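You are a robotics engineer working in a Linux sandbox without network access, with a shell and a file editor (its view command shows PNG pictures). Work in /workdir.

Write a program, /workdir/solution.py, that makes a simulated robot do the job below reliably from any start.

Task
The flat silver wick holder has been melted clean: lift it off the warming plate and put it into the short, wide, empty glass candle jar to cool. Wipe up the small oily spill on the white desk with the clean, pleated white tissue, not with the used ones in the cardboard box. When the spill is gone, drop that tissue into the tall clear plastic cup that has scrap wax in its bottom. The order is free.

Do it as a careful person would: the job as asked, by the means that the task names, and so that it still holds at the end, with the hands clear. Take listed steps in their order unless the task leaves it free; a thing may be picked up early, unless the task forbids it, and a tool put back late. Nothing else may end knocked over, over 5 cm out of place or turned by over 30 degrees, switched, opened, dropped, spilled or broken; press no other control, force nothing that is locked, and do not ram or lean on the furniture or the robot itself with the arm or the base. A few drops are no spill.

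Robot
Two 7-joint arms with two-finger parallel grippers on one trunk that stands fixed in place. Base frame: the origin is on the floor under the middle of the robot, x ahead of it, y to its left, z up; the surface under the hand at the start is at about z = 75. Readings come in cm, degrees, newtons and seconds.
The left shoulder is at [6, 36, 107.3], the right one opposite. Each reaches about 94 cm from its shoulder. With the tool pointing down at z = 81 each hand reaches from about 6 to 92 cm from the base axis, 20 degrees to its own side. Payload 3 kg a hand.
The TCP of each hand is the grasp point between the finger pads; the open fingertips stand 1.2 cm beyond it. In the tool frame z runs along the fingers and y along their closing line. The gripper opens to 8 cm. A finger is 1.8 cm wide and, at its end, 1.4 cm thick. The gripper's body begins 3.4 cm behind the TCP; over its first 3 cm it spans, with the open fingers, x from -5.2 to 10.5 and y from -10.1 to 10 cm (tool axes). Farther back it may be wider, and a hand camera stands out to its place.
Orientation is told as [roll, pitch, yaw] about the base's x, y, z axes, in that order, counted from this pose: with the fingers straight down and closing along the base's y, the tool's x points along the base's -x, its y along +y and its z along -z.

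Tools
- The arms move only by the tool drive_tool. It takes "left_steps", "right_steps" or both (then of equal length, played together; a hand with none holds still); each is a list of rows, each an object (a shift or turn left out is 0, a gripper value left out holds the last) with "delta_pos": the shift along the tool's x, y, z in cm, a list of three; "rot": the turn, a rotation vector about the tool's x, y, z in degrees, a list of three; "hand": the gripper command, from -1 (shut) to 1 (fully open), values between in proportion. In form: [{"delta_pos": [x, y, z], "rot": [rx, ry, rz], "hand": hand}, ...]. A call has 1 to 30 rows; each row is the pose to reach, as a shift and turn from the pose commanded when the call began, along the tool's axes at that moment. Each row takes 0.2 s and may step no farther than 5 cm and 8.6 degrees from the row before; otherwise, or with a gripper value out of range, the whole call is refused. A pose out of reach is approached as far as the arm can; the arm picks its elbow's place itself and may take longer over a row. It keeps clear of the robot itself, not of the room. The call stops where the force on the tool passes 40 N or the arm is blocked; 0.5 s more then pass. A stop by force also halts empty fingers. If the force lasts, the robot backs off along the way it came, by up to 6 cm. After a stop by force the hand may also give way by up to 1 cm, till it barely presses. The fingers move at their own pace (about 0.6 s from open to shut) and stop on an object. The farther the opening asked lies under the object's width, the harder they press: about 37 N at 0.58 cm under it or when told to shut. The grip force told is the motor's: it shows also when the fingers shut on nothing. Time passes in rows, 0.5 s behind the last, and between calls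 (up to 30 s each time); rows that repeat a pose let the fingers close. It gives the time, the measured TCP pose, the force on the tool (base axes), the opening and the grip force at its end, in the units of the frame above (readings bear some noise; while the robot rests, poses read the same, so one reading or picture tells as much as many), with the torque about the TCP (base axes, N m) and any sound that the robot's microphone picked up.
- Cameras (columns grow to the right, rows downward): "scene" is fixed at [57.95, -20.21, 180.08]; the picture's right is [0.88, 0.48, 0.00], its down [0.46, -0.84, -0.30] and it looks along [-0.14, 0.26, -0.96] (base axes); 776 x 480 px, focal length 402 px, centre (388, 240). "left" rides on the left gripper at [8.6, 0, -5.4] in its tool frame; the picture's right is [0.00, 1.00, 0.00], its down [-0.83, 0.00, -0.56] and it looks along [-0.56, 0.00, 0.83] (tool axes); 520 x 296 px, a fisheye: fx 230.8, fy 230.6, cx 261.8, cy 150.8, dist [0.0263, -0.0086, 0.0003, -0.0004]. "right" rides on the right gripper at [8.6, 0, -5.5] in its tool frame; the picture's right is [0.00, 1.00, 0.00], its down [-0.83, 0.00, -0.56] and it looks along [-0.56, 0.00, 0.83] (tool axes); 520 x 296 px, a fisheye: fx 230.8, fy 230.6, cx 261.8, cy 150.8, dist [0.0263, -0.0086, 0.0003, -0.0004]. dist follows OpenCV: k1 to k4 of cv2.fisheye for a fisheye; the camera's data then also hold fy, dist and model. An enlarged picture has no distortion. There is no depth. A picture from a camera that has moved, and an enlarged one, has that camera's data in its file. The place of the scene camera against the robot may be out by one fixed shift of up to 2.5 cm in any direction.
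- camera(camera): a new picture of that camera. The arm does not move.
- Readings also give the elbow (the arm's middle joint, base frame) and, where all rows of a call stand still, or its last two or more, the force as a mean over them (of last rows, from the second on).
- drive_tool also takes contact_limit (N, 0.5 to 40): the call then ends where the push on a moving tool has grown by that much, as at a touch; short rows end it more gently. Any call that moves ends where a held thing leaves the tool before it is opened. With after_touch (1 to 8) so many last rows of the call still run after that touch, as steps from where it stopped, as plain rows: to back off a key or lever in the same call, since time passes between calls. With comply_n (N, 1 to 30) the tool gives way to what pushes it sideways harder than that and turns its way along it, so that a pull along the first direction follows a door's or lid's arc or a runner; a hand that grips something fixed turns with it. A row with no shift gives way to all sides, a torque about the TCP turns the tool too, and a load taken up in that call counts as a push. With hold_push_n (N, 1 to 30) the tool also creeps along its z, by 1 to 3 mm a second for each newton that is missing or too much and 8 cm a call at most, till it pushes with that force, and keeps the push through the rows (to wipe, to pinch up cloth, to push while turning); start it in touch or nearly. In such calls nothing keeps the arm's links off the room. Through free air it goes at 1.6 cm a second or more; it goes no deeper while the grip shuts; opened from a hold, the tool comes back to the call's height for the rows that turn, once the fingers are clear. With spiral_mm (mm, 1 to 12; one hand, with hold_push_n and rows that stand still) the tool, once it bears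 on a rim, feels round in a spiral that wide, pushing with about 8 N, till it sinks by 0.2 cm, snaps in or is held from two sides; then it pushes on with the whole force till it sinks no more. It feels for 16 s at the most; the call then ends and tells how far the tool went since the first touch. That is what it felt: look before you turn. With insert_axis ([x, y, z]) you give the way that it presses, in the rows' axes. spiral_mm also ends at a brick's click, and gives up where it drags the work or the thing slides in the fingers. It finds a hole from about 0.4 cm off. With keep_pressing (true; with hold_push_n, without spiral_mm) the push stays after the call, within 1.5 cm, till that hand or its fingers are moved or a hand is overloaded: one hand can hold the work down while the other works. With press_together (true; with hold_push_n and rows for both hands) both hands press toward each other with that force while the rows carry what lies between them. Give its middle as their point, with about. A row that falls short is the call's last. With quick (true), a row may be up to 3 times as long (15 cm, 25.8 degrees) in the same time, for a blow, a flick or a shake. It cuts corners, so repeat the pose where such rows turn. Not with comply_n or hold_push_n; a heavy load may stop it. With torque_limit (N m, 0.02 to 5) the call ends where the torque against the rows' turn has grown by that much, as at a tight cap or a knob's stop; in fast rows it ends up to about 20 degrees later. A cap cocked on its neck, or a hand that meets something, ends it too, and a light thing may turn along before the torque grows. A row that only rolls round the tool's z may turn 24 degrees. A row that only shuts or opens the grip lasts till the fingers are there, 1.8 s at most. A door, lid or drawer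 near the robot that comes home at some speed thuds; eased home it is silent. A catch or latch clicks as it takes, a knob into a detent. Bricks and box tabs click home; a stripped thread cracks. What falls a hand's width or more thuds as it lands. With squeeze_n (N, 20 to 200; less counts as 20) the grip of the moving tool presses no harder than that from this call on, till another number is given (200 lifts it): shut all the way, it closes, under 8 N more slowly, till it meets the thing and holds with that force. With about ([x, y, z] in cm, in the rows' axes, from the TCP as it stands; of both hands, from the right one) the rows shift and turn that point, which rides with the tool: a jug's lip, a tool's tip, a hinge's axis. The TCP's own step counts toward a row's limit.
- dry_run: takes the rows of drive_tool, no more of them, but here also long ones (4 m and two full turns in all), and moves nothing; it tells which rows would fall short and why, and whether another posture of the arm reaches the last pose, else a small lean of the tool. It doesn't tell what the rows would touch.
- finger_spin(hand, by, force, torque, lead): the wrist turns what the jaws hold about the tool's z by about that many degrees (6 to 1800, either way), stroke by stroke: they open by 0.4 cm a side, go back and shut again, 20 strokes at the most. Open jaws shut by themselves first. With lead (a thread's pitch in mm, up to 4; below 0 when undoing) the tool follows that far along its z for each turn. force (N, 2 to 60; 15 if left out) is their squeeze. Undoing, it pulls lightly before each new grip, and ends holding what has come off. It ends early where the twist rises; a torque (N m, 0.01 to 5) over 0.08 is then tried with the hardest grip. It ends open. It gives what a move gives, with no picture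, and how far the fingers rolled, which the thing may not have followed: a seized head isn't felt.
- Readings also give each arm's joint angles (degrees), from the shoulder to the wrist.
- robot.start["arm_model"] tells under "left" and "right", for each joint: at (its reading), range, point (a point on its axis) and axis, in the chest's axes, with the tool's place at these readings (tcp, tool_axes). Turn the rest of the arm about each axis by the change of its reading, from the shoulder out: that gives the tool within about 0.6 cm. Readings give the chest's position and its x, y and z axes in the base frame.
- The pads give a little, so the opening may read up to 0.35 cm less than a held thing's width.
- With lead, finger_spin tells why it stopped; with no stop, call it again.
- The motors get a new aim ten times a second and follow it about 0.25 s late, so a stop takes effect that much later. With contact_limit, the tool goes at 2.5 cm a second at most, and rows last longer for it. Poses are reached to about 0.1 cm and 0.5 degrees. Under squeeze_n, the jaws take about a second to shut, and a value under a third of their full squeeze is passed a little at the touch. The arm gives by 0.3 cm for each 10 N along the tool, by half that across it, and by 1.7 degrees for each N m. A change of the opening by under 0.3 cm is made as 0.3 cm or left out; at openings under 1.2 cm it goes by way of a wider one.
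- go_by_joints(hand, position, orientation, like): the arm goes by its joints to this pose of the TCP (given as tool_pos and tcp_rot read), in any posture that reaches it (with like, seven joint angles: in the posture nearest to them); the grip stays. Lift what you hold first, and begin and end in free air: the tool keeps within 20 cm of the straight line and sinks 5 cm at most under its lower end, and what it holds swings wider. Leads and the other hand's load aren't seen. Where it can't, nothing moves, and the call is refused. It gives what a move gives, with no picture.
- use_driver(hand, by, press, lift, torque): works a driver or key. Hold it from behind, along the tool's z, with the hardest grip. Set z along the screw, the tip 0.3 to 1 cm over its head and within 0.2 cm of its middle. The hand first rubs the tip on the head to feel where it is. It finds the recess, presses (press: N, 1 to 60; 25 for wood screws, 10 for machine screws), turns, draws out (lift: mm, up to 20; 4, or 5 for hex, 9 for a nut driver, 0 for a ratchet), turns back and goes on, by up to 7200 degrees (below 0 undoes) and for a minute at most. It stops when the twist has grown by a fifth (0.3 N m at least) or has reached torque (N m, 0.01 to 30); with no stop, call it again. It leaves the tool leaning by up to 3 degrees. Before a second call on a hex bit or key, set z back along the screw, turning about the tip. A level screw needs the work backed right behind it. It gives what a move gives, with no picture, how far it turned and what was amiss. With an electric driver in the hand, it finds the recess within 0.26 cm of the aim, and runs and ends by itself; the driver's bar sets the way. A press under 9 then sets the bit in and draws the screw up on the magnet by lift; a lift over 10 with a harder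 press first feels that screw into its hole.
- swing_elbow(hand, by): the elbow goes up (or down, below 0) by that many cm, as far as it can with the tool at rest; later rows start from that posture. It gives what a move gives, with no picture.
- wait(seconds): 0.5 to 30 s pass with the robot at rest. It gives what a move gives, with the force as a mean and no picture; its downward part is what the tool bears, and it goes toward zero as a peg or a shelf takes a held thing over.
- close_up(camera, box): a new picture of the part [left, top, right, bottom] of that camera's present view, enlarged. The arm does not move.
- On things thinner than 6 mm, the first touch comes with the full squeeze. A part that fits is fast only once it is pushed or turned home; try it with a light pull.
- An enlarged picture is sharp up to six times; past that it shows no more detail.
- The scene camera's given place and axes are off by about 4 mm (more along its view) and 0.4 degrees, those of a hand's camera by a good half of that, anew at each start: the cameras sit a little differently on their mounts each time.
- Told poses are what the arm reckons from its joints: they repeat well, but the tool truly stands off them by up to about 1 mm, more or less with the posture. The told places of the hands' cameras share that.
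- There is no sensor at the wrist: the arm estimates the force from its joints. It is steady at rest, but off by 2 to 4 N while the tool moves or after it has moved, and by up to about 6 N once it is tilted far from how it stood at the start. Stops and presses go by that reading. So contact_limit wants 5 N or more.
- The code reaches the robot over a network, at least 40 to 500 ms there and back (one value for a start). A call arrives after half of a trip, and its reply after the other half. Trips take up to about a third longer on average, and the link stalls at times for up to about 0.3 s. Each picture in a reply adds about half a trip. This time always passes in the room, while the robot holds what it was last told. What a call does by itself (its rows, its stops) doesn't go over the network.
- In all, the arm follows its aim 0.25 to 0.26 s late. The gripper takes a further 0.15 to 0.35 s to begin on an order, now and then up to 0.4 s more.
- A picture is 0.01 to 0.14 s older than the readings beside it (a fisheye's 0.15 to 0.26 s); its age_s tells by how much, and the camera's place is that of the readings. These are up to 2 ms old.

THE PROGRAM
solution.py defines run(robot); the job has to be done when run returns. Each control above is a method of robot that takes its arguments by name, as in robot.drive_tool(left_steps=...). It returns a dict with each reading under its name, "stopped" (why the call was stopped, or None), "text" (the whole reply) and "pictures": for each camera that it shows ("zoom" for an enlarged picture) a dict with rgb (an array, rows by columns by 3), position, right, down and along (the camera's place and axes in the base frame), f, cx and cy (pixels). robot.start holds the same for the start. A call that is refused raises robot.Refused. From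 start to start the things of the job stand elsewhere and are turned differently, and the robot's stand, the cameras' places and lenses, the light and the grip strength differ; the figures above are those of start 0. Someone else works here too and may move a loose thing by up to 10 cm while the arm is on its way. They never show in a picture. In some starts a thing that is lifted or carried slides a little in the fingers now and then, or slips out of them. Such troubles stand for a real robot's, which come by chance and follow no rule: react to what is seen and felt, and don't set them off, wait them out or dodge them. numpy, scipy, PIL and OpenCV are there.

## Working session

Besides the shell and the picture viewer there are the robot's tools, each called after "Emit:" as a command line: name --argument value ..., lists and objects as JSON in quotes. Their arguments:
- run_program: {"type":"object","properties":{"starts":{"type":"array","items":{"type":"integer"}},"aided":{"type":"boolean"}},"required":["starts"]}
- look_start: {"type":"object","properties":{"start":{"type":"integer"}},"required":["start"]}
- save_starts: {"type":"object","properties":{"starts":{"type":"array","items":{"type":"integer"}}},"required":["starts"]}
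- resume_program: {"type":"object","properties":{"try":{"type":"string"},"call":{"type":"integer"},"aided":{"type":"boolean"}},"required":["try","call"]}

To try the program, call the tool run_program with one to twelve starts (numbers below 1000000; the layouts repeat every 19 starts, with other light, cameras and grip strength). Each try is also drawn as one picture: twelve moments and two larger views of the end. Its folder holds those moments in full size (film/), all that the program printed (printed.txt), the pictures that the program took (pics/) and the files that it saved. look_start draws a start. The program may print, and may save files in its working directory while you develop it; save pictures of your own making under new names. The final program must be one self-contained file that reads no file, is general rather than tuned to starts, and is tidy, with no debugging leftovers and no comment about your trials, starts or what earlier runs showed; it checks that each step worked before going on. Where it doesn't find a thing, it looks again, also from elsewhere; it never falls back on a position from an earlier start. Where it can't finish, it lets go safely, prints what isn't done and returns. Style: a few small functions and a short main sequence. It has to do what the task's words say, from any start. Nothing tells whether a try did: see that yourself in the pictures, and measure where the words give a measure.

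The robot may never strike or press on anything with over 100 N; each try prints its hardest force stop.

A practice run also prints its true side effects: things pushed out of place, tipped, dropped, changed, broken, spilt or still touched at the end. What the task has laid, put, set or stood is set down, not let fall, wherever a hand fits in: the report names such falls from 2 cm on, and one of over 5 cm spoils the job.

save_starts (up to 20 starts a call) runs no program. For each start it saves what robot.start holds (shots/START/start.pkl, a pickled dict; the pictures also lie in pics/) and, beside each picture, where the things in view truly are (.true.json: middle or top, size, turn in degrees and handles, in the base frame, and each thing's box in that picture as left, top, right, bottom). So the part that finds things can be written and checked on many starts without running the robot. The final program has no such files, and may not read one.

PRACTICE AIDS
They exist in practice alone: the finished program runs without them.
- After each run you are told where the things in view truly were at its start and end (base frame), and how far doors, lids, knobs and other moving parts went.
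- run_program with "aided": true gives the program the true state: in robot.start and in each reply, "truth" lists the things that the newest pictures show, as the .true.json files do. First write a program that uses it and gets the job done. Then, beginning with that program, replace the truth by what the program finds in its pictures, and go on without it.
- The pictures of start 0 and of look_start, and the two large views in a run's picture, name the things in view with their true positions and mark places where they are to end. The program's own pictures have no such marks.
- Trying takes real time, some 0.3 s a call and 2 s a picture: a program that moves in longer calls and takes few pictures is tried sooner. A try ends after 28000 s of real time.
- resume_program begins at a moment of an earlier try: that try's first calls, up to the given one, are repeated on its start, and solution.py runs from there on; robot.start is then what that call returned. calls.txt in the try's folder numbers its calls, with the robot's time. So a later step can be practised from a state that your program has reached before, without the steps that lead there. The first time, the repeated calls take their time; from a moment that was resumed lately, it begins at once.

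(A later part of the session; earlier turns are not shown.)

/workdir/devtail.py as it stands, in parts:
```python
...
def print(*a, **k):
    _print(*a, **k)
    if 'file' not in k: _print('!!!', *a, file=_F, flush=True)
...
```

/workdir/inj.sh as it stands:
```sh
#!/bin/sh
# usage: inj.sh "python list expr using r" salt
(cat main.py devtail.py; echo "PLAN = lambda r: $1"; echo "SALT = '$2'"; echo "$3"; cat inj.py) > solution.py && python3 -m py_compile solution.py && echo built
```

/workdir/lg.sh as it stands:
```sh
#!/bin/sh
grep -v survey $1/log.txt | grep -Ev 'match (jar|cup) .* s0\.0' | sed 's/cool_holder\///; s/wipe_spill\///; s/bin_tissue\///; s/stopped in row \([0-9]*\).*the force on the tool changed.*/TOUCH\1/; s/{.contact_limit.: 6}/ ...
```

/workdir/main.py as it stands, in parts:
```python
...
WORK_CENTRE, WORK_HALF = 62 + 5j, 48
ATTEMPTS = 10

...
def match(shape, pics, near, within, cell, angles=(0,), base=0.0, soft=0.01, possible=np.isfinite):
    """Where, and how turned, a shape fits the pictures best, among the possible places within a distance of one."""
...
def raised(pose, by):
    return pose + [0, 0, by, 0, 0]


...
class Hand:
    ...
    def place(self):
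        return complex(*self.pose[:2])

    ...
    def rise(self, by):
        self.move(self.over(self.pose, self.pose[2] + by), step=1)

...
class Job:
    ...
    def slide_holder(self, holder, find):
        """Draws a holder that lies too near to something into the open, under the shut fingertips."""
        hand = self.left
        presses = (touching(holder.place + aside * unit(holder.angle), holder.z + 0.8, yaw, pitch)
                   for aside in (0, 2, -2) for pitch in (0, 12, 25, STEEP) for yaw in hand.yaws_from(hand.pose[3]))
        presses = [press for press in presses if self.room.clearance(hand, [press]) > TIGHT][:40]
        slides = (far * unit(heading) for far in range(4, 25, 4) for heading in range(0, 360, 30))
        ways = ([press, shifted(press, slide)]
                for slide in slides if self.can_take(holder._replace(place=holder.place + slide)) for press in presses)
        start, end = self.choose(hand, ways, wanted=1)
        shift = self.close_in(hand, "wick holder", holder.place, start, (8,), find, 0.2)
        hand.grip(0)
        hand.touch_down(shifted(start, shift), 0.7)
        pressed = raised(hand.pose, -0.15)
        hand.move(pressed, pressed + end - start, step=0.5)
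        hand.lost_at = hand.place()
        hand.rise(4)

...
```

```bash
cd /workdir && W=165 ./lg.sh runs/024_start3 | grep -Ev 'match |dry:|picture|holder_in_jar|jar_contents' | sed 's/achieve\/place_holder\///' | sed -n 16,80p; echo =====; W=165 ./lg.sh runs/024_start41 | grep -Ev 'match |dry:|picture|holder_in_jar|jar_contents' | sed 's/achieve\/place_holder\///' | sed -n 16,85p
```

```text
 moved waxy wick holder [62.0, 26.6, 90.7] -> [52.7, 15.2, 75.4] -96.0 0
48 70s close_in/travel left 17 [53.43, 20.61, 98.99] [ 0 15 2] w 0.0 0.0 F [-2 1 0] FORCED DROP 
!!! Looking again: the holder is not in the fingers
54 76s pick_holder left 1 [36.77, 9.16, 96.51] [ 0 34 15] w 4.95 0.2 F [ 1 2 -1] 
56 79s pick_holder/seek/look/travel left 7 [57.42, 21.66, 90.76] [ 0 34 15] w 4.95 0.1 F [ 1 1 -1] 
 find_holder holder (52.3,15.3) a84 s0.43 z75.0 err 0.4
74 91s pick_holder/slide_holder/close_in/travel left 24 [53.19, 16.34, 95.01] [ 0 37 -146] w 4.95 0.0 F [-2 0 0] 
75 93s pick_holder/slide_holder/close_in/travel left 8 [52.4, 15.32, 85.37] [ 0 39 -180] w 4.95 0.1 F [-2 -1 2] 
 find_holder holder (52.9,15.2) a84 s0.33 z75.0 err 0.2
78 101s pick_holder/slide_holder left 1 [52.39, 15.37, 85.26] [ 0 38 -180] w 0.0 33.3 F [-2 -1 2] 
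79 104s pick_holder/slide_holder left 14 CL [52.87, 15.22, 78.34] [ 0 38 -180] w 0.0 33.6 F [-2 -1 0] 
80 106s pick_holder/slide_holder left 15 CL [52.88, 15.22, 77.31] [ 0 38 -180] w 0.0 33.4 F [-2 0 1] TOUCH9
 moved waxy wick holder [52.7, 15.2, 75.4] -> [49.4, 21.5, 75.4] -95.0 0
81 112s pick_holder/slide_holder left 24 [47.19, 25.22, 77.2] [ 0 38 180] w 0.0 32.9 F [-2 -1 -1] 
82 117s pick_holder/slide_holder left 24 [41.05, 35.52, 77.2] [ 0 38 180] w 0.0 33.3 F [ 0 -1 1] 
83 118s pick_holder/slide_holder left 1 [40.89, 36.01, 77.17] [ 0 38 -180] w 0.0 33.3 F [-2 1 1] 
84 119s pick_holder/slide_holder left 4 [40.93, 36.09, 81.09] [ 0 38 -179] w 0.0 32.8 F [-1 1 1] 
!!! Looking again: the wick holder had to be slid into the open
95 128s pick_holder left 1 [35.69, 5.1, 96.52] [ 0 34 -45] w 4.97 0.1 F [-1 -1 -3] 
97 130s pick_holder/seek/look/travel left 9 [43.73, 33.27, 90.6] [ 0 34 -45] w 4.97 0.0 F [-3 1 -1] 
 find_holder holder (51.4,26.8) a90 s0.16 z75.0 err 5.7
101 139s pick_holder/seek/look/travel left 10 [41.19, 36.02, 97.12] [ 0 24 15] w 4.97 0.1 F [0 0 0] 
 find_holder holder (48.7,25.2) a105 s0.16 z75.0 err 3.8
105 149s pick_holder/seek/look/travel left 21 [40.85, 35.75, 97.06] [ 0 24 -105] w 4.97 0.0 F [-1 0 1] 
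 find_holder holder (48.5,27.0) a162 s0.06 z75.0 err 5.6
!!! Looking again: the wick holder is not to be seen
 find_tissue tissue (59.0,-12.0) a37 s0.51 z75.0 err 0.7
 find_spill (42.2,-17.2) a0 s0.14 z75.0 
 find_holder holder (49.1,21.6) a87 s0.41 z75.0 err 0.3
137 197s pick_holder left 1 [36.93, 9.45, 96.34] [ 0 34 15] w 4.97 0.0 F [-1 -2 1] 
139 200s pick_holder/seek/look/travel left 7 [53.14, 22.7, 90.81] [ 0 34 15] w 4.97 0.0 F [-1 0 0] 
 find_holder holder (49.1,21.6) a84 s0.43 z75.0 err 0.3
144 211s pick_holder/slide_holder/close_in/travel left 24 [49.78, 21.72, 94.94] [ 0 38 -133] w 4.97 0.1 F [-4 -1 2] 
145 213s pick_holder/slide_holder/close_in/travel left 8 [49.02, 21.66, 85.29] [ 0 38 -165] w 4.97 0.0 F [-3 1 1] 
 find_holder holder (49.7,21.6) a87 s0.34 z75.0 err 0.3
148 221s pick_holder/slide_holder left 1 [49.02, 21.67, 85.33] [ 0 38 -165] w 0.0 32.8 F [-3 0 0] 
149 225s pick_holder/slide_holder left 15 CL [49.63, 21.53, 78.28] [ 0 38 -165] w 0.0 33.8 F [-2 -1 1] 
150 227s pick_holder/slide_holder left 15 CL [49.7, 21.59, 77.32] [ 0 38 -165] w 0.0 33.6 F [-2 -1 0] TOUCH9
 moved waxy wick holder [49.4, 21.5, 75.4] -> [44.3, 24.5, 75.4] -95.0 0
151 232s pick_holder/slide_holder left 24 [39.73, 27.36, 77.22] [ 0 38 -165] w 0.0 33.0 F [-2 1 2] 
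152 233s pick_holder/slide_holder left 1 [39.26, 27.62, 77.21] [ 0 38 -165] w 0.0 33.5 F [-2 1 2] 
153 235s pick_holder/slide_holder left 4 [39.25, 27.59, 81.16] [ 0 38 -165] w 0.0 33.6 F [ 0 -1 2] 
!!! Looking again: the wick holder had to be slid into the open
159 240s pick_holder left 1 [29.66, 5.36, 96.44] [ 0 34 -135] w 5.0 0.1 F [-2 0 0] 
161 243s pick_holder/seek/look/travel left 7 [36.38, 24.78, 90.74] [ 0 34 -135] w 5.0 0.1 F [-2 -1 1] 
 find_holder holder (44.4,24.8) a84 s0.41 z75.0 err 0.3
166 254s pick_holder/slide_holder/close_in/travel left 24 [44.4, 24.73, 85.06] [ 0 0 -15] w 5.0 0.1 F [-1 0 1] 
 find_holder holder (44.1,24.7) a87 s0.49 z75.0 err 0.3
169 262s pick_holder/slide_holder left 1 [44.38, 24.77, 85.06] [ 0 0 -15] w 0.03 0.1 F [-1 0 1] 
170 266s pick_holder/slide_holder left 15 CL [44.08, 24.69, 77.92] [ 0 0 -15] w 0.03 0.0 F [ 0 -1 0] 
171 268s pick_holder/slide_holder left 15 CL [44.05, 24.65, 77.04] [ 0 0 -15] w 0.03 0.0 F [0 0 2] TOUCH9
 moved waxy wick holder [44.3, 24.5, 75.4] -> [40.9, 30.4, 75.4] -94.0 0
172 272s pick_holder/slide_holder left 18 [40.09, 31.57, 77.03] [ 0 0 -15] w 0.0 0.1 F [ 0 -3 9] 
173 273s pick_holder/slide_holder left 4 [40.08, 31.59, 80.88] [ 0 0 -15] w 0.03 0.1 F [-1 -1 1] 
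!!! Looking again: the wick holder had to be slid into the open
178 279s pick_holder left 1 [37.04, 7.11, 96.4] [ 0 34 -15] w 5.0 0.1 F [-1 1 0] 
180 281s pick_holder/seek/look/travel left 7 [44.13, 30.56, 90.8] [ 0 34 -15] w 5.0 0.1 F [-1 1 -1] 
 find_holder holder (40.6,30.7) a87 s0.37 z75.0 err 0.4
184 291s pick_holder/close_in/travel left 16 [40.47, 29.09, 84.54] [ 0 38 -93] w 5.0 0.1 F [-3 1 0] 
 find_holder holder (40.9,30.8) a87 s0.41 z75.0 err 0.4
187 300s pick_holder/close_in left 12 CL [40.76, 29.16, 78.99] [ 0 38 -93] w 5.0 0.0 F [-4 0 1] 
 find_holder holder (41.0,30.8) a87 s0.37 z75.0 err 0.4
190 306s pick_holder left 3 CL [40.8, 29.08, 77.43] [ 0 38 -93] w 5.0 0.0 F [-3 -1 0] 
191 309s pick_holder left 15 CL [40.81, 29.06, 76.54] [ 0 38 -93] w 4.97 0.1 F [-2 -1 2] TOUCH8
192 309s pick_holder left 1 [40.84, 29.09, 76.54] [ 0 38 -93] w 5.0 0.1 F [-2 -1 1] 
=====
52 75s pick_holder left 1 [37.24, 9.15, 96.5] [ 0 34 15] w 5.03 0.1 F [ 1 1 -2] 
54 78s pick_holder/seek/look/travel left 9 [67.73, 27.6, 101.86] [ 0 34 15] w 5.03 0.0 F [-1 2 -2] 
 find_holder holder (62.2,26.5) a3 s0.46 z86.2 err 0.0
58 84s pick_holder/close_in/travel left 2 [63.82, 26.55, 95.75] [ 0 38 3] w 5.03 0.0 F [-1 1 -2] 
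 find_holder holder (62.2,26.5) a3 s0.50 z86.2 err 0.0
61 93s pick_holder/close_in left 12 CL [63.92, 26.5, 90.16] [ 0 38 3] w 5.03 0.0 F [0 0 0] 
 find_holder holder (62.2,26.5) a3 s0.45 z86.2 err 0.0
64 99s pick_holder left 3 CL [63.87, 26.58, 88.75] [ 0 38 3] w 5.03 0.1 F [ 0 1 -1] 
65 102s pick_holder left 16 CL [63.83, 26.56, 87.68] [ 0 38 3] w 5.03 0.0 F [ 0 0 -1] TOUCH11
66 103s pick_holder left 1 [63.84, 26.56, 87.68] [ 0 38 3] w 5.03 0.1 F [ 1 0 -1] 
67 105s pick_holder left 1 {'squeeze_n': 25} [63.84, 26.57, 87.68] [ 0 38 3] w 1.71 22.1 F [ 1 0 -1] 
 moved waxy wick holder [62.2, 26.5, 86.6] -> [62.7, 26.5, 86.6] 6.0 0
68 107s pick_holder left 4 [63.86, 26.56, 91.69] [ 0 38 3] w 0.53 0.0 F [ 1 1 -3] stopped in row 4 (left hand): the held thing left the tool; th
!!! Looking again: the holder is not in the fingers
74 114s pick_holder left 1 [37.24, 9.2, 96.47] [ 0 34 15] w 5.02 0.1 F [ 1 1 -3] 
76 116s pick_holder/seek/look/travel left 9 [67.81, 27.66, 101.99] [ 0 34 15] w 5.02 0.0 F [ 0 1 -1] 
 find_holder holder (62.8,26.5) a6 s0.49 z86.2 err 0.1
80 123s pick_holder/close_in/travel left 2 [64.38, 26.6, 95.69] [ 0 38 6] w 5.02 0.1 F [ 1 2 -3] 
 find_holder holder (62.8,26.5) a6 s0.54 z86.2 err 0.1
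83 132s pick_holder/close_in left 12 CL [64.39, 26.64, 90.13] [ 0 38 6] w 5.02 0.1 F [1 1 0] 
 find_holder holder (62.8,26.5) a6 s0.50 z86.2 err 0.1
86 138s pick_holder left 3 CL [64.4, 26.59, 88.69] [ 0 38 6] w 5.02 0.0 F [1 1 0] 
87 141s pick_holder left 15 CL [64.43, 26.6, 87.69] [ 0 38 6] w 5.02 0.1 F [0 1 0] TOUCH10
88 142s pick_holder left 1 [64.44, 26.62, 87.69] [ 0 38 6] w 5.02 0.1 F [0 1 0] 
89 144s pick_holder left 1 {'squeeze_n': 25} [64.44, 26.65, 87.74] [ 0 38 6] w 1.72 22.9 F [0 1 1] 
 moved waxy wick holder [62.7, 26.5, 86.6] -> [62.7, 26.6, 90.6] 6.0 0
90 146s pick_holder left 4 [64.47, 26.71, 91.65] [ 0 38 6] w 1.72 23.6 F [ 1 2 -4] 
 moved waxy wick holder [62.7, 26.6, 90.6] -> [45.2, 14.1, 75.4] -131.0 180
92 152s close_in/travel left 17 [51.89, 18.86, 99.03] [ 0 10 4] w 0.0 30.6 F [ 1 0 -1] FORCED DROP 
!!! Looking again: the holder is not in the fingers
98 158s pick_holder left 1 [37.27, 9.08, 96.54] [ 0 34 15] w 4.96 0.3 F [ 1 2 -3] 
100 161s pick_holder/seek/look/travel left 7 [55.85, 19.97, 90.74] [ 0 34 15] w 4.96 0.0 F [ 1 2 -1] 
 find_holder holder (45.5,14.3) a48 s0.46 z75.0 err 0.3
106 171s pick_holder/slide_holder/close_in/travel left 12 [45.51, 14.2, 84.93] [ 0 0 -15] w 4.96 0.2 F [0 0 0] 
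 find_holder holder (44.9,14.2) a48 s0.33 z75.0 err 0.3
109 179s pick_holder/slide_holder left 1 [45.51, 14.22, 84.97] [ 0 0 -15] w 0.0 30.3 F [0 0 0] 
110 183s pick_holder/slide_holder left 14 CL [44.92, 14.18, 78.01] [ 0 0 -15] w 0.0 30.5 F [-1 -1 0] 
111 186s pick_holder/slide_holder left 15 CL [44.88, 14.12, 76.38] [ 0 0 -15] w 0.0 30.1 F [ 0 0 -1] TOUCH13
 moved waxy wick holder [45.2, 14.1, 75.4] -> [45.4, 24.4, 75.4] -129.0 180
112 191s pick_holder/slide_holder left 24 [44.8, 25.64, 76.4] [ 0 0 -15] w 0.0 30.9 F [ 0 -3 6] 
 moved waxy wick holder [45.4, 24.4, 75.4] -> [45.6, 24.9, 75.4] -129.0 180
113 192s pick_holder/slide_holder left 1 [44.93, 26.12, 76.39] [ 0 0 -15] w 0.0 30.0 F [ 0 -5 11] 
114 194s pick_holder/slide_holder left 4 [44.88, 26.18, 80.0] [ 0 0 -15] w 0.0 30.7 F [ 2 -1 -3] 
!!! Looking again: the wick holder had to be slid into the open
119 200s pick_holder left 1 [37.39, 6.9, 96.53] [ 0 34 -15] w 4.96 0.1 F [ 2 2 -1] 
121 202s pick_holder/seek/look/travel left 7 [48.85, 25.1, 90.59] [ 0 34 -15] w 4.96 0.0 F [2 1 0] 
 find_holder holder (45.5,25.0) a51 s0.26 z75.0 err 0.0
125 210s pick_holder/seek/look/travel left 10 [45.2, 26.35, 97.08] [ 0 24 45] w 4.96 0.1 F [ 0 1 -2] 
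 find_holder holder (45.5,24.9) a51 s0.44 z75.0 err 0.1
129 221s pick_holder/close_in/travel left 24 [44.62, 24.04, 95.29] [ 0 36 -104] w 4.96 0.0 F [0 2 0] 
130 223s pick_holder/close_in/travel left 7 [44.47, 23.64, 84.56] [ 0 38 -129] w 4.96 0.1 F [ 0 -1 -1] 
 find_holder holder (45.4,25.1) a51 s0.38 z75.0 err 0.1
133 232s pick_holder/close_in left 12 CL [44.44, 23.87, 79.02] [ 0 38 -129] w 4.96 0.0 F [1 1 2] 
 find_holder holder (45.5,25.2) a51 s0.28 z75.0 err 0.2
136 239s pick_holder left 4 CL [44.48, 23.81, 77.47] [ 0 38 -129] w 4.96 0.1 F [0 1 1] 
137 241s pick_holder left 15 CL [44.39, 23.86, 76.47] [ 0 38 -130] w 4.96 0.0 F [1 1 1] TOUCH9
138 242s pick_holder left 1 [44.4, 23.87, 76.47] [ 0 38 -129] w 4.96 0.0 F [1 1 2] 
139 245s pick_holder left 1 {'squeeze_n': 25} [44.4, 23.86, 76.49] [ 0 38 -129] w 1.51 22.9 F [1 1 1] 
 moved waxy wick holder [45.4, 25.0, 75.4] -> [45.3, 25.0, 79.4] -129.0 179
140 246s pick_holder left 4 [44.36, 23.87, 80.48] [ 0 38 -129] w 1.51 23.1 F [-1 0 -3] 
 moved waxy wick holder [45.3, 25.0, 79.4] -> [32.1, 7.1, 93.4] -135.0 111
142 252s close_in/travel left 21 [32.52, 7.57, 94.82] [ 0 -30 -135] w 1.42 22.3 F [-1 1 -1] 
 moved waxy wick holder [32.1, 7.1, 93.4] -> [32.0, 6.8, 87.3] -135.0 111
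145 256s close_in left 13 CL [32.47, 7.27, 88.73] [ 0 -30 -135] w 1.42 22.8 F [0 2 0] 
 moved waxy wick holder [32.1, 6.8, 87.3] -> [33.1, 7.9, 82.2] -135.0 111
148 261s achieve/place_holder left 11 CL [33.54, 8.33, 83.59] [ 0 -30 -135] w 1.42 22.3 F [ 0 2 -1] 
 moved waxy wick holder [33.1, 7.9, 82.2] -> [33.1, 8.0, 81.4] -135.0 111
149 263s achieve/place_holder left 15 CL [33.51, 8.43, 82.84] [ 0 -30 -135] w 1.42 22.0 F [ 0 2 -1] TOUCH9
 moved waxy wick holder [33.1, 8.0, 81.4] -> [33.1, 7.8, 79.6] -132.0 130
151 266s achieve/place_holder left 1 [33.55, 8.34, 83.02] [ 0 -30 -135] w 2.13 0.1 F [-2 2 3] 
```

```bash
cd /workdir && cat > t28.py <<'EOF'
import glob,re,collections
S=collections.defaultdict(list)
for f in sorted(glob.glob('runs/*/log.txt')):
    L=[l for l in open(f) if re.match(r'\d+ \d+s',l)]; run,st=re.match(r'runs/(\d+)_start(\d+)',f).groups()
    for i,l in enumerate(L):
        if 'squeeze_n' in l and ' left ' in l:
            w,F=re.search(r' w ([\d.]+) ([\d.]+)',l).groups(); z=re.search(r'\[[-\d.]+, [-\d.]+, ([\d.]+)\]',l).group(1); res='ok'
            for k,m in enumerate(L[i+1:i+8]):
                if ' left ' not in m: break
                if 'FORCED' in m: res='(f)'; break
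                if 'held thing left' in m: res=f"SLIP{k}r"+re.search(r'row (\d+)',m).group(1); break
            S[int(st)].append(f"{run}:{w}/{float(F):.0f}/{z[1:]}:{res}")
for s in sorted(S): print(s,' '.join(S[s]))
EOF
python3 t28.py; grep -h "held thing left" runs/024_start41/log.txt | cut -c1-400
```

```text
3 017:1.57/24/7.73:(f) 017:1.48/21/6.52:ok 022:1.57/24/7.74:(f) 023:1.6/24/7.73:(f) 024:1.62/24/7.72:(f) 024:1.6/24/6.55:ok
7 017:1.7/22/7.79:(f) 022:1.73/22/7.77:(f) 022:1.54/25/6.57:ok
9 017:1.76/24/7.73:(f) 022:1.78/24/7.73:(f) 023:1.75/24/7.77:(f) 024:1.76/23/7.72:(f) 024:1.57/25/6.57:ok
11 017:1.61/23/7.72:(f) 021:1.65/24/7.74:SLIP0r4 021:1.65/24/7.7:ok
12 016:1.65/23/7.76:ok 017:1.65/23/7.76:(f) 017:1.65/23/6.54:SLIP0r4 017:1.68/22/6.54:ok 021:1.65/22/7.75:ok
14 016:1.69/26/7.73:ok
16 017:1.64/24/7.74:(f) 022:1.62/24/7.77:(f) 022:1.46/24/6.53:SLIP2r5 022:1.48/24/6.53:ok
38 012:1.83/27/7.83:ok 014:1.87/28/7.85:ok 014:1.83/28/7.82:ok 014:1.52/30/7.82:ok 014:1.48/30/7.8:ok 014:1.33/28/7.8:ok 014:1.25/26/7.92:ok 014:1.21/27/7.91:ok 014:1.4/18/7.96:ok 014:1.6/21/7.87:ok 014:1.48/20/7.82:ok 014:0.0/28/7.95:ok 014:1.36/21/7.81:ok
39 013:1.89/27/7.81:ok 015:1.63/27/7.71:ok
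40 013:1.86/30/7.82:ok 022:1.71/23/7.69:(f) 022:1.74/22/7.69:ok
41 013:1.94/25/7.91:ok 022:1.73/22/7.68:(f) 023:1.73/22/7.69:(f) 024:1.72/23/7.7:SLIP0r4 024:1.71/22/7.68:SLIP0r4 024:1.72/23/7.74:(f) 024:1.51/23/6.49:ok
42 013:1.9/29/7.79:SLIP1r6 013:1.93/29/7.9:SLIP0r4 013:1.9/30/7.89:ok 015:1.65/21/7.76:ok 016:1.65/21/7.72:SLIP0r4 018:1.65/21/7.7:ok
43 013:1.91/30/7.87:ok 015:1.61/23/7.76:ok
44 015:1.74/27/7.72:ok 016:1.74/27/7.7:ok
1003 021:1.68/19/7.69:SLIP1r4 021:1.69/20/7.71:ok
1008 021:1.63/23/7.67:SLIP0r4 021:1.64/22/7.67:ok
1013 021:1.73/22/7.67:ok
1019 021:1.7/22/7.73:SLIP0r4 021:1.72/23/7.72:ok
1026 021:1.67/25/7.78:ok
1030 021:1.67/23/7.76:ok
46 68s achieve/place_holder/pick_holder left 4  [63.71, 26.57, 91.58] [ 0 38  3] w 0.0 5.2 F [ 0  2 -3] stopped in row 4 (left hand): the held thing left the tool; the commanded pose is now the measured one 
68 107s achieve/place_holder/pick_holder left 4  [63.86, 26.56, 91.69] [ 0 38  3] w 0.53 0.0 F [ 1  1 -3] stopped in row 4 (left hand): the held thing left the tool; the commanded pose is now the measured one 
```

```bash
cd /workdir && python3 - <<'EOF'
s=open('main.py').read()
def rep(a,b):
    global s
    assert s.count(a)==1,(s.count(a),a)
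    s=s.replace(a,b)
rep("pressed = raised(hand.pose, -0.15)","pressed = raised(hand.pose, -0.35)")
rep('''        hand.lost_at = hand.place()
        hand.rise(4)''','''        hand.lost_at = (holder.place + hand.place()) / 2
        hand.rise(4)''')
rep("ATTEMPTS = 10","ATTEMPTS = 12")
open('main.py','w').write(s)
EOF
./inj.sh "[('place_holder/close_in/travel', r.uniform(.3,.75)), ('drop_tissue/close_in/travel', r.uniform(.8,1.0))]" 7 ""
```

```text
built
```

Emit:
run_program --starts '[0,1,4,5,6,8]' --aided true

```text
start 0: the program ran to its end; ended at 308 s after 157 calls; force stops 0; side effects: none; picture: runs/025_start0/film.png
truly, at the start (base frame, cm): waxy wick holder middle [68.7, 14.8, 86.5], turned -86.0 degrees; empty candle jar middle [37.4, 27.8, 79.4], turned 67.0 degrees; tissue middle [63.9, -12.7, 75.5], its own corners [[56.7, -11.7, 75.0], [62.5, -19.8, 75.2], [71.1, -13.8, 75.4], [65.1, -5.5, 75.0]], 85% lying open; plastic cup middle [63.8, -26.2, 82.5], turned -7.0 degrees; warming plate dial middle [60.2, 17.5, 79.5], turned to 0.0 degrees (shut 0.0, open 210.0); warming plate middle [69.1, 20.1, 80.6], turned -82.0 degrees; warming plate switch middle [71.8, 5.6, 80.6], turned to -0.0 degrees (shut 0.0, open 24.0); front box flap middle [92.1, 3.1, 97.4], turned to 181.1 degrees (shut 0.0, open 200.0); used tissue middle [97.8, 2.9, 95.9], its own corners [[95.9, 3.3, 98.5], [96.5, 1.3, 97.9], [101.2, -0.5, 94.3], [97.9, 7.5, 95.4]], 90% lying open
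truly, at the end (base frame, cm): waxy wick holder middle [37.2, 27.5, 80.3], turned -107.0 degrees; empty candle jar middle [37.3, 28.2, 79.4], turned 69.0 degrees; tissue middle [64.9, -26.9, 80.7], its own corners [[66.6, -27.1, 86.0], [65.1, -23.7, 77.7], [61.3, -26.2, 77.7], [64.6, -29.2, 82.5]], 16% lying open; plastic cup middle [63.8, -26.2, 82.5], turned -7.0 degrees; heat gun switch middle [65.8, 54.1, 80.3], turned to -0.0 degrees (shut 0.0, open 24.0); heat gun cord middle [69.8, 75.1, 94.7]; heat gun middle [65.0, 50.2, 77.4], turned -103.0 degrees
truly, parts that move: warming plate dial turns from 0 (shut) to 210 (open) degrees: 0 at the start, 0 to 0 on the way, 0 at the end; warming plate switch turns from 0 (shut) to 24 (open) degrees: -0 at the start, -0 to -0 on the way, -0 at the end; front box flap turns from 0 (shut) to 200 (open) degrees: 181.1 at the start, 181.1 to 181.1 on the way, 181.1 at the end; heat gun switch turns from 0 (shut) to 24 (open) degrees: -0 at the start, -0 to -0 on the way, -0 at the end; left box flap turns from 0 (shut) to 200 (open) degrees: 158.1 at the start, 158.1 to 158.1 on the way, 158.1 at the end; right box flap turns from 0 (shut) to 200 (open) degrees: 136.1 at the start, 136.1 to 136.1 on the way, 136.1 at the end; tare key slides from 0 (shut) to 2 (open) mm: -0 at the start, -0 to -0 on the way, -0 at the end
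Looking again: the holder is not in the fingers
Looking again: the tissue is not in the fingers

start 1: the program ran to its end; ended at 461 s after 364 calls; force stops 0; side effects: none; picture: runs/025_start1/film.png
truly, at the start (base frame, cm): waxy wick holder middle [66.0, 19.7, 86.6], turned 90.0 degrees; empty candle jar middle [31.1, 23.9, 79.4], turned -26.0 degrees; tissue middle [58.9, -12.7, 75.5], its own corners [[51.7, -11.7, 75.0], [57.5, -19.8, 75.2], [66.1, -13.8, 75.4], [60.1, -5.5, 75.0]], 85% lying open; plastic cup middle [63.5, -26.1, 82.5], turned -79.0 degrees; warming plate middle [64.1, 20.1, 80.6], turned -82.0 degrees; warming plate dial middle [55.2, 17.5, 79.5], turned to 0.0 degrees (shut 0.0, open 210.0); front box flap middle [87.1, 3.1, 97.4], turned to 181.1 degrees (shut 0.0, open 200.0); left box flap middle [99.4, 19.0, 98.8], turned to 158.1 degrees (shut 0.0, open 200.0)
truly, at the end (base frame, cm): waxy wick holder middle [51.4, 19.4, 75.4], turned 96.0 degrees; empty candle jar middle [31.1, 23.9, 79.4], turned -26.0 degrees; tissue middle [64.2, -26.2, 79.1], its own corners [[60.6, -25.9, 78.9], [64.4, -26.6, 77.4], [63.1, -24.0, 78.1], [63.9, -27.1, 82.6]], 19% lying open; plastic cup middle [63.5, -26.1, 82.5], turned -79.0 degrees; heat gun switch middle [60.8, 54.1, 80.3], turned to -0.0 degrees (shut 0.0, open 24.0); heat gun cord middle [64.8, 75.1, 94.7]; heat gun middle [60.0, 50.2, 77.4], turned -103.0 degrees
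truly, parts that move: warming plate dial turns from 0 (shut) to 210 (open) degrees: 0 at the start, 0 to 0 on the way, 0 at the end; front box flap turns from 0 (shut) to 200 (open) degrees: 181.1 at the start, 181.1 to 181.1 on the way, 181.1 at the end; left box flap turns from 0 (shut) to 200 (open) degrees: 158.1 at the start, 158.1 to 158.1 on the way, 158.1 at the end; heat gun switch turns from 0 (shut) to 24 (open) degrees: -0 at the start, -0 to -0 on the way, -0 at the end; warming plate switch turns from 0 (shut) to 24 (open) degrees: -0 at the start, -0 to -0 on the way, -0 at the end; tare key slides from 0 (shut) to 2 (open) mm: -0 at the start, -0 to -0 on the way, -0 at the end; right box flap turns from 0 (shut) to 200 (open) degrees: 136.1 at the start, 136.1 to 136.1 on the way, 136.1 at the end
Looking again: the holder is not in the fingers
Looking again: the left hand has no clear way
Looking again: the left hand has no clear way
Looking again: the left hand has no clear way
Looking again: the left hand has no clear way
Looking again: the left hand has no clear way
Looking again: the left hand has no clear way
Looking again: the left hand has no clear way
Looking again: the left hand has no clear way
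Looking again: the left hand has no clear way
Looking again: the left hand has no clear way
Looking again: the tissue is not in the fingers
Not done: the wick holder is not in the jar

start 4: the program ran to its end; ended at 432 s after 474 calls; force stops 0; side effects: none; picture: runs/025_start4/film.png
truly, at the start (base frame, cm): waxy wick holder middle [62.7, 23.6, 86.6], turned -94.0 degrees; empty candle jar middle [37.1, 27.8, 79.4], turned 10.0 degrees; tissue middle [58.9, -12.7, 75.5], its own corners [[51.7, -11.7, 75.0], [57.5, -19.8, 75.2], [66.1, -13.8, 75.4], [60.1, -5.5, 75.0]], 85% lying open; plastic cup middle [54.1, -26.3, 82.5], turned -22.0 degrees; warming plate dial middle [55.2, 17.5, 79.5], turned to 0.0 degrees (shut 0.0, open 210.0); warming plate middle [64.1, 20.1, 80.6], turned -82.0 degrees; warming plate switch middle [66.8, 5.5, 80.6], turned to -0.0 degrees (shut 0.0, open 24.0); front box flap middle [87.1, 3.1, 97.4], turned to 181.1 degrees (shut 0.0, open 200.0)
truly, at the end (base frame, cm): waxy wick holder middle [42.8, 27.9, 75.4], turned -75.0 degrees; empty candle jar middle [37.1, 27.8, 79.4], turned 10.0 degrees; tissue middle [53.8, -23.2, 89.0], its own corners [[50.6, -25.1, 88.8], [54.4, -22.8, 86.7], [57.8, -25.1, 90.2], [51.6, -21.8, 88.7]], 18% lying open; plastic cup middle [54.1, -26.3, 82.5], turned -22.0 degrees; heat gun switch middle [60.8, 54.0, 80.3], turned to -0.0 degrees (shut 0.0, open 24.0); heat gun cord middle [64.9, 75.1, 94.7]; heat gun middle [60.0, 50.2, 77.4], turned -103.0 degrees
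truly, parts that move: warming plate dial turns from 0 (shut) to 210 (open) degrees: 0 at the start, 0 to 0 on the way, -0 at the end; warming plate switch turns from 0 (shut) to 24 (open) degrees: -0 at the start, -0 to -0 on the way, -0 at the end; front box flap turns from 0 (shut) to 200 (open) degrees: 181.1 at the start, 181.1 to 181.1 on the way, 181.1 at the end; heat gun switch turns from 0 (shut) to 24 (open) degrees: -0 at the start, -0 to -0 on the way, -0 at the end; left box flap turns from 0 (shut) to 200 (open) degrees: 158.1 at the start, 158.1 to 158.1 on the way, 158.1 at the end; tare key slides from 0 (shut) to 2 (open) mm: -0 at the start, -0 to -0 on the way, -0 at the end; right box flap turns from 0 (shut) to 200 (open) degrees: 136.1 at the start, 136.1 to 136.1 on the way, 136.1 at the end
Looking again: the holder is not in the fingers
Looking again: the left hand has no clear way
Looking again: the left hand has no clear way
Looking again: the left hand has no clear way
Looking again: the left hand has no clear way
Looking again: the left hand has no clear way
Looking again: the left hand has no clear way
Looking again: the left hand has no clear way
Looking again: the left hand has no clear way
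Looking again: the left hand has no clear way
Looking again: the left hand has no clear way
Looking again: the tissue is not in the fingers
Looking again: the right hand has no clear way
Looking again: the tissue is not to be seen
Looking again: the right hand has no clear way
Not done: the wick holder is not in the jar

start 5: the program ran to its end; ended at 303 s after 403 calls; force stops 1, the hardest at 40 N; side effects: none; picture: runs/025_start5/film.png
truly, at the start (base frame, cm): waxy wick holder middle [62.7, 17.0, 86.6], turned -113.0 degrees; empty candle jar middle [34.2, 19.8, 79.4], turned 24.0 degrees; tissue middle [58.9, -12.7, 75.5], its own corners [[51.7, -11.7, 75.0], [57.5, -19.8, 75.2], [66.1, -13.8, 75.4], [60.1, -5.5, 75.0]], 85% lying open; plastic cup middle [80.8, -22.1, 82.5], turned 146.0 degrees; warming plate middle [64.1, 20.1, 80.6], turned -82.0 degrees; warming plate dial middle [55.2, 17.5, 79.5], turned to 0.0 degrees (shut 0.0, open 210.0); front box flap middle [87.1, 3.1, 97.4], turned to 181.1 degrees (shut 0.0, open 200.0); used tissue middle [92.8, 2.9, 95.9], its own corners [[90.9, 3.3, 98.5], [91.5, 1.3, 97.9], [96.2, -0.5, 94.3], [92.9, 7.4, 95.4]], 90% lying open; left box flap middle [99.4, 19.0, 98.8], turned to 158.1 degrees (shut 0.0, open 200.0)
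truly, at the end (base frame, cm): waxy wick holder middle [34.2, 19.9, 79.6], turned -52.0 degrees; empty candle jar middle [34.0, 20.1, 79.4], turned 24.0 degrees; tissue middle [58.9, -12.7, 75.5], its own corners [[51.7, -11.7, 75.0], [57.5, -19.8, 75.2], [66.1, -13.8, 75.4], [60.1, -5.5, 75.0]], 85% lying open; plastic cup middle [80.8, -22.1, 82.5], turned 146.0 degrees; warming plate dial middle [55.2, 17.5, 79.5], turned to 0.0 degrees (shut 0.0, open 210.0); warming plate middle [64.1, 20.1, 80.6], turned -82.0 degrees; heat gun middle [60.0, 50.2, 77.4], turned -103.0 degrees; warming plate switch middle [66.8, 5.5, 80.6], turned to -0.0 degrees (shut 0.0, open 24.0)
truly, parts that move: warming plate dial turns from 0 (shut) to 210 (open) degrees: 0 at the start, 0 to 0 on the way, 0 at the end; front box flap turns from 0 (shut) to 200 (open) degrees: 181.1 at the start, 181.1 to 181.1 on the way, 181.1 at the end; left box flap turns from 0 (shut) to 200 (open) degrees: 158.1 at the start, 158.1 to 158.1 on the way, 158.1 at the end; heat gun switch turns from 0 (shut) to 24 (open) degrees: -0 at the start, -0 to -0 on the way, -0 at the end; warming plate switch turns from 0 (shut) to 24 (open) degrees: -0 at the start, -0 to -0 on the way, -0 at the end; right box flap turns from 0 (shut) to 200 (open) degrees: 136.1 at the start, 136.1 to 136.1 on the way, 136.1 at the end; tare key slides from 0 (shut) to 2 (open) mm: -0 at the start, -0 to -0 on the way, -0 at the end
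Looking again: the wick holder is no longer where it was
Looking again: the holder is not in the fingers
Looking again: the left hand did not get there (stopped in row 2 (left hand): the force on the tool passed its limit at 40 N (the readings are from after the stop); the commanded pose is now the measured one)
Looking again: the left hand has no clear way
Looking again: the left hand has no clear way
Looking again: the left hand has no clear way
Looking again: the left hand has no clear way
Looking again: the left hand has no clear way
Looking again: the left hand has no clear way
Looking again: the left hand has no clear way
Looking again: the left hand has no clear way
Looking again: the left hand did not get there (out of reach)
Looking again: the left hand did not get there (out of reach)
Looking again: the left hand did not get there (out of reach)
Looking again: the left hand did not get there (out of reach)
Looking again: the left hand did not get there (out of reach)
Looking again: the left hand did not get there (out of reach)
Looking again: the left hand did not get there (out of reach)
Looking again: the left hand did not get there (out of reach)
Looking again: the left hand did not get there (out of reach)
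Looking again: the left hand did not get there (out of reach)
Looking again: the left hand did not get there (out of reach)
Looking again: the left hand did not get there (out of reach)
Looking again: the left hand did not get there (out of reach)
Looking again: the left hand did not get there (out of reach)
Looking again: the left hand did not get there (out of reach)
Looking again: the left hand did not get there (out of reach)
Looking again: the left hand did not get there (out of reach)
Looking again: the left hand did not get there (out of reach)
Looking again: the left hand did not get there (out of reach)
Looking again: the left hand did not get there (out of reach)
Looking again: the left hand did not get there (out of reach)
Looking again: the left hand did not get there (out of reach)
Looking again: the left hand did not get there (out of reach)
Not done: the wick holder is not in the jar
Not done: the spill is not wiped up
Not done: the tissue is not in the cup
Not done: the hands are not clear

start 6: the program ran to its end; ended at 354 s after 346 calls; force stops 0; side effects: wick holder was dropped, not set down; picture: runs/025_start6/film.png
truly, at the start (base frame, cm): waxy wick holder middle [68.5, 22.3, 86.6], turned -16.0 degrees; empty candle jar middle [50.3, -1.7, 79.4], turned 36.0 degrees; tissue middle [63.9, -12.7, 75.5], its own corners [[56.7, -11.7, 75.0], [62.5, -19.8, 75.2], [71.1, -13.8, 75.4], [65.1, -5.5, 75.0]], 85% lying open; plastic cup middle [72.6, -28.7, 82.5], turned -44.0 degrees; warming plate middle [69.1, 20.1, 80.6], turned -82.0 degrees; warming plate dial middle [60.2, 17.5, 79.5], turned to 0.0 degrees (shut 0.0, open 210.0); front box flap middle [92.1, 3.1, 97.4], turned to 181.1 degrees (shut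 0.0, open 200.0); warming plate switch middle [71.8, 5.6, 80.6], turned to -0.0 degrees (shut 0.0, open 24.0); left box flap middle [104.4, 19.0, 98.8], turned to 158.1 degrees (shut 0.0, open 200.0); pressed bale of shredded paper middle [100.7, 8.8, 90.4], turned -88.0 degrees; used tissue middle [105.3, 7.9, 95.1], its own corners [[100.4, 9.9, 95.0], [99.8, 3.0, 93.8], [113.0, 5.8, 95.0], [110.1, 14.8, 95.2]], 100% lying open
truly, at the end (base frame, cm): waxy wick holder middle [57.7, 5.8, 75.4], turned -16.0 degrees; empty candle jar middle [50.3, -1.7, 79.4], turned 36.0 degrees; tissue middle [73.5, -28.4, 79.0], its own corners [[70.0, -28.1, 77.4], [73.2, -25.8, 80.3], [75.5, -28.0, 83.1], [72.4, -31.5, 77.7]], 18% lying open; plastic cup middle [72.6, -28.7, 82.5], turned -44.0 degrees; heat gun switch middle [65.8, 54.1, 80.3], turned to -0.0 degrees (shut 0.0, open 24.0); heat gun cord middle [69.8, 75.1, 94.7]; heat gun middle [65.0, 50.2, 77.4], turned -103.0 degrees
truly, parts that move: warming plate dial turns from 0 (shut) to 210 (open) degrees: 0 at the start, 0 to 0 on the way, 0 at the end; front box flap turns from 0 (shut) to 200 (open) degrees: 181.1 at the start, 181.1 to 181.1 on the way, 181.1 at the end; warming plate switch turns from 0 (shut) to 24 (open) degrees: -0 at the start, -0 to -0 on the way, -0 at the end; left box flap turns from 0 (shut) to 200 (open) degrees: 158.1 at the start, 158.1 to 158.1 on the way, 158.1 at the end; heat gun switch turns from 0 (shut) to 24 (open) degrees: -0 at the start, -0 to -0 on the way, -0 at the end; right box flap turns from 0 (shut) to 200 (open) degrees: 136.1 at the start, 136.1 to 136.1 on the way, 136.1 at the end
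Looking again: the holder is not in the fingers
Looking again: the left hand has no clear way
Looking again: the left hand has no clear way
Looking again: the left hand has no clear way
Looking again: the left hand has no clear way
Looking again: the left hand has no clear way
Looking again: the left hand has no clear way
Looking again: the left hand has no clear way
Looking again: the left hand has no clear way
Looking again: the left hand has no clear way
Looking again: the left hand has no clear way
Looking again: the tissue is not in the fingers
Not done: the wick holder is not in the jar

start 8: the program ran to its end; ended at 310 s after 155 calls; force stops 0; side effects: none; picture: runs/025_start8/film.png
truly, at the start (base frame, cm): waxy wick holder middle [65.4, 22.2, 86.6], turned -9.0 degrees; empty candle jar middle [45.8, 6.6, 79.4], turned 113.0 degrees; tissue middle [58.9, -7.7, 75.5], its own corners [[51.7, -6.7, 75.0], [57.5, -14.8, 75.2], [66.1, -8.8, 75.4], [60.1, -0.5, 75.0]], 85% lying open; plastic cup middle [65.5, -22.5, 82.5], turned 140.0 degrees; front box flap middle [87.1, 8.1, 97.4], turned to 181.1 degrees (shut 0.0, open 200.0); warming plate dial middle [55.2, 22.5, 79.5], turned to 0.0 degrees (shut 0.0, open 210.0); warming plate middle [64.1, 25.1, 80.6], turned -82.0 degrees; warming plate switch middle [66.8, 10.5, 80.6], turned to -0.0 degrees (shut 0.0, open 24.0); right box flap middle [100.5, -5.9, 100.2], turned to 136.1 degrees (shut 0.0, open 200.0)
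truly, at the end (base frame, cm): waxy wick holder middle [46.0, 6.3, 80.3], turned -16.0 degrees; empty candle jar middle [45.5, 6.4, 79.4], turned 116.0 degrees; tissue middle [67.2, -22.9, 86.5], its own corners [[64.5, -20.0, 85.4], [66.8, -25.6, 84.7], [67.8, -26.5, 89.6], [65.0, -24.2, 82.4]], 18% lying open; plastic cup middle [65.5, -22.5, 82.5], turned 140.0 degrees; heat gun switch middle [60.8, 59.0, 80.3], turned to -0.0 degrees (shut 0.0, open 24.0); heat gun middle [60.0, 55.2, 77.4], turned -103.0 degrees; heat gun cord middle [64.9, 80.1, 94.7]; warming plate dial middle [55.2, 22.5, 79.5], turned to 0.0 degrees (shut 0.0, open 210.0)
truly, parts that move: front box flap turns from 0 (shut) to 200 (open) degrees: 181.1 at the start, 181.1 to 181.1 on the way, 181.1 at the end; warming plate dial turns from 0 (shut) to 210 (open) degrees: 0 at the start, 0 to 0 on the way, 0 at the end; warming plate switch turns from 0 (shut) to 24 (open) degrees: -0 at the start, -0 to -0 on the way, -0 at the end; right box flap turns from 0 (shut) to 200 (open) degrees: 136.1 at the start, 136.1 to 136.1 on the way, 136.1 at the end; left box flap turns from 0 (shut) to 200 (open) degrees: 158.1 at the start, 158.1 to 158.1 on the way, 158.1 at the end; tare key slides from 0 (shut) to 2 (open) mm: -0 at the start, -0 to -0 on the way, -0 at the end; heat gun switch turns from 0 (shut) to 24 (open) degrees: -0 at the start, -0 to -0 on the way, -0 at the end
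Looking again: the holder is not in the fingers
Looking again: the tissue is not in the fingers
```

```bash
cd /workdir && W=190 ./lg.sh runs/025_start5 | grep -Ev 'match |picture|jar_contents' | sed 's/achieve\///; s/place_holder\///' | sed -n 24,72p | cut -c1-190; grep -c . runs/025_start5/log.txt; grep 'survey' runs/025_start5/log.txt | tail -3 | cut -c1-250
```

```text
60 103s pick_holder left 1 [63.36, 21.18, 87.72] [ 0 38 -114] w 5.0 0.1 F [2 0 1] 
61 106s pick_holder left 1 {'squeeze_n': 25} [63.36, 21.19, 87.72] [ 0 38 -114] w 1.65 20.5 F [2 0 1] 
 moved waxy wick holder [63.9, 22.5, 86.6] -> [63.9, 22.4, 90.7] -114.0 0
62 107s pick_holder left 4 [63.32, 21.13, 91.75] [ 0 38 -114] w 1.65 20.6 F [ 2 1 -2] 
 moved waxy wick holder [63.9, 22.5, 90.7] -> [44.5, 14.9, 75.4] -30.0 180
64 114s close_in/travel left 17 [53.54, 20.52, 99.02] [ 0 15 -116] w 0.0 0.0 F [2 0 1] FORCED DROP 
!!! Looking again: the holder is not in the fingers
67 117s holder_in_jar/seek/look/travel left 6 [33.33, 15.96, 96.42] [ 0 34 -105] w 0.0 0.1 F [ 2 1 -1] 
70 120s pick_holder left 1 [33.33, 15.96, 96.42] [ 0 34 -105] w 4.97 0.0 F [3 1 0] 
72 123s pick_holder/seek/look/travel left 7 [52.47, 16.54, 90.73] [ 0 34 -105] w 4.97 0.0 F [1 0 1] 
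 find_holder holder (57.9,20.7) a78 s0.19 z86.2 err 14.6
76 131s pick_holder/seek/look/travel left 10 [53.76, 20.22, 97.05] [ 0 24 -45] w 4.97 0.1 F [-1 1 0] 
 find_holder holder (44.7,15.2) a150 s0.47 z75.0 err 0.4
83 141s pick_holder/slide_holder/close_in/travel left 9 [44.45, 15.31, 85.26] [ 0 25 -15] w 4.97 0.1 F [-1 1 2] 
 find_holder holder (44.2,14.9) a150 s0.38 z75.0 err 0.3
86 148s pick_holder/slide_holder left 1 [44.44, 15.35, 85.27] [ 0 25 -15] w 0.0 0.1 F [-1 2 2] 
87 152s pick_holder/slide_holder left 15 CL [43.91, 14.95, 78.28] [ 0 25 -15] w 0.0 0.1 F [-1 0 2] 
88 156s pick_holder/slide_holder left 15 CL [43.97, 14.99, 76.69] [ 0 25 -15] w 0.0 0.0 F [0 1 2] TOUCH13
 moved waxy wick holder [44.5, 14.9, 75.4] -> [39.4, 6.1, 75.4] -30.0 180
89 161s pick_holder/slide_holder left 24 [38.5, 5.45, 76.64] [ 0 25 -15] w 0.0 1.1 F [ 2 5 11] 
90 162s pick_holder/slide_holder left 2 [38.27, 5.07, 76.64] [ 0 25 -15] w 0.0 0.1 F [0 2 6] stopped in row 2 (left hand): the force on the tool passed its limit at 40 N
!!! Looking again: the left hand did not get there (stopped in row 2 (left hand): the force on the tool passed its limit at 40 N (the readings are from after the stop); the commanded pose is
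92 165s holder_in_jar/seek/look/travel left 9 [38.44, 18.95, 96.45] [ 0 34 -15] w 0.0 0.0 F [0 1 1] 
95 168s pick_holder left 1 [38.44, 18.91, 96.45] [ 0 34 -15] w 5.0 0.1 F [-1 1 1] 
97 170s pick_holder/seek/look/travel left 4 [48.69, 14.16, 90.66] [ 0 34 -15] w 5.0 0.0 F [-1 0 1] 
 find_holder holder (39.4,6.3) a147 s0.42 z75.0 err 0.5
101 178s pick_holder/close_in/travel left 7 [40.73, 5.43, 84.49] [ 0 38 -33] w 5.0 0.0 F [0 2 3] 
 find_holder holder (39.1,5.9) a150 s0.44 z75.0 err 0.2
104 188s pick_holder/close_in left 12 CL [40.52, 5.07, 79.01] [ 0 38 -33] w 5.0 0.1 F [0 1 4] 
 find_holder holder (39.1,5.8) a150 s0.43 z75.0 err 0.2
107 196s pick_holder left 4 CL [40.49, 5.06, 77.5] [ 0 38 -33] w 5.0 0.1 F [-1 1 2] 
108 198s pick_holder left 15 CL [40.56, 4.96, 76.52] [ 0 38 -33] w 5.0 0.1 F [-1 1 2] TOUCH10
109 199s pick_holder left 1 [40.53, 5.03, 76.54] [ 0 38 -33] w 5.0 0.1 F [-1 1 2] 
110 202s pick_holder left 1 {'squeeze_n': 25} [40.55, 5.03, 76.53] [ 0 38 -33] w 1.51 22.4 F [-1 1 2] 
 moved waxy wick holder [39.2, 5.7, 75.4] -> [39.2, 5.7, 79.4] -30.0 179
111 203s pick_holder left 4 [40.46, 4.98, 80.56] [ 0 38 -33] w 1.51 23.0 F [-1 0 -1] 
112 choose dry: left : row 4, 5, 6 (row 4: joint 4 at its end (1 is at the shoulder); short by 0.4 cm and 2.0 degrees; anothe
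113 choose dry: left : row 4, 5 (row 4: joint 4 at its end (1 is at the shoulder); short by 0.3 cm and 1.0 degrees; another p
114 choose dry: left : row 4, 5 (row 4: joint 4 at its end (1 is at the shoulder); short by 0.3 cm and 1.0 degrees; another p
 moved waxy wick holder [39.2, 5.7, 79.4] -> [34.9, 18.6, 92.9] -53.0 112
116 210s close_in/travel left 24 [34.72, 19.05, 94.73] [ 0 -30 -60] w 1.54 22.7 F [2 0 3] 
 moved waxy wick holder [34.9, 18.6, 92.9] -> [34.8, 18.4, 87.0] -53.0 112
119 214s close_in left 12 CL [34.64, 18.87, 88.8] [ 0 -30 -60] w 1.51 22.7 F [2 0 3] 
 moved waxy wick holder [34.8, 18.4, 87.0] -> [34.1, 19.8, 81.8] -53.0 112
122 219s place_holder left 11 CL [33.92, 20.24, 83.61] [ 0 -30 -60] w 1.51 22.6 F [1 0 2] 
 moved waxy wick holder [34.1, 19.8, 81.8] -> [34.1, 19.8, 81.1] -53.0 112
123 221s place_holder left 15 CL [33.93, 20.23, 82.87] [ 0 -30 -60] w 1.51 22.7 F [1 0 3] TOUCH7
 moved waxy wick holder [34.1, 19.8, 81.1] -> [34.3, 19.7, 79.6] -53.0 130
125 224s place_holder left 1 [33.96, 20.23, 83.02] [ 0 -30 -60] w 2.16 0.1 F [3 0 8] 
453
21 picture 6 achieve/survey
22 23s achieve/survey right 5  [72.08, -19.92, 110.11] [  0 -15   0] w 7.99 0.0 F [ 0 -3  0]  
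24 picture 7 achieve/survey
```

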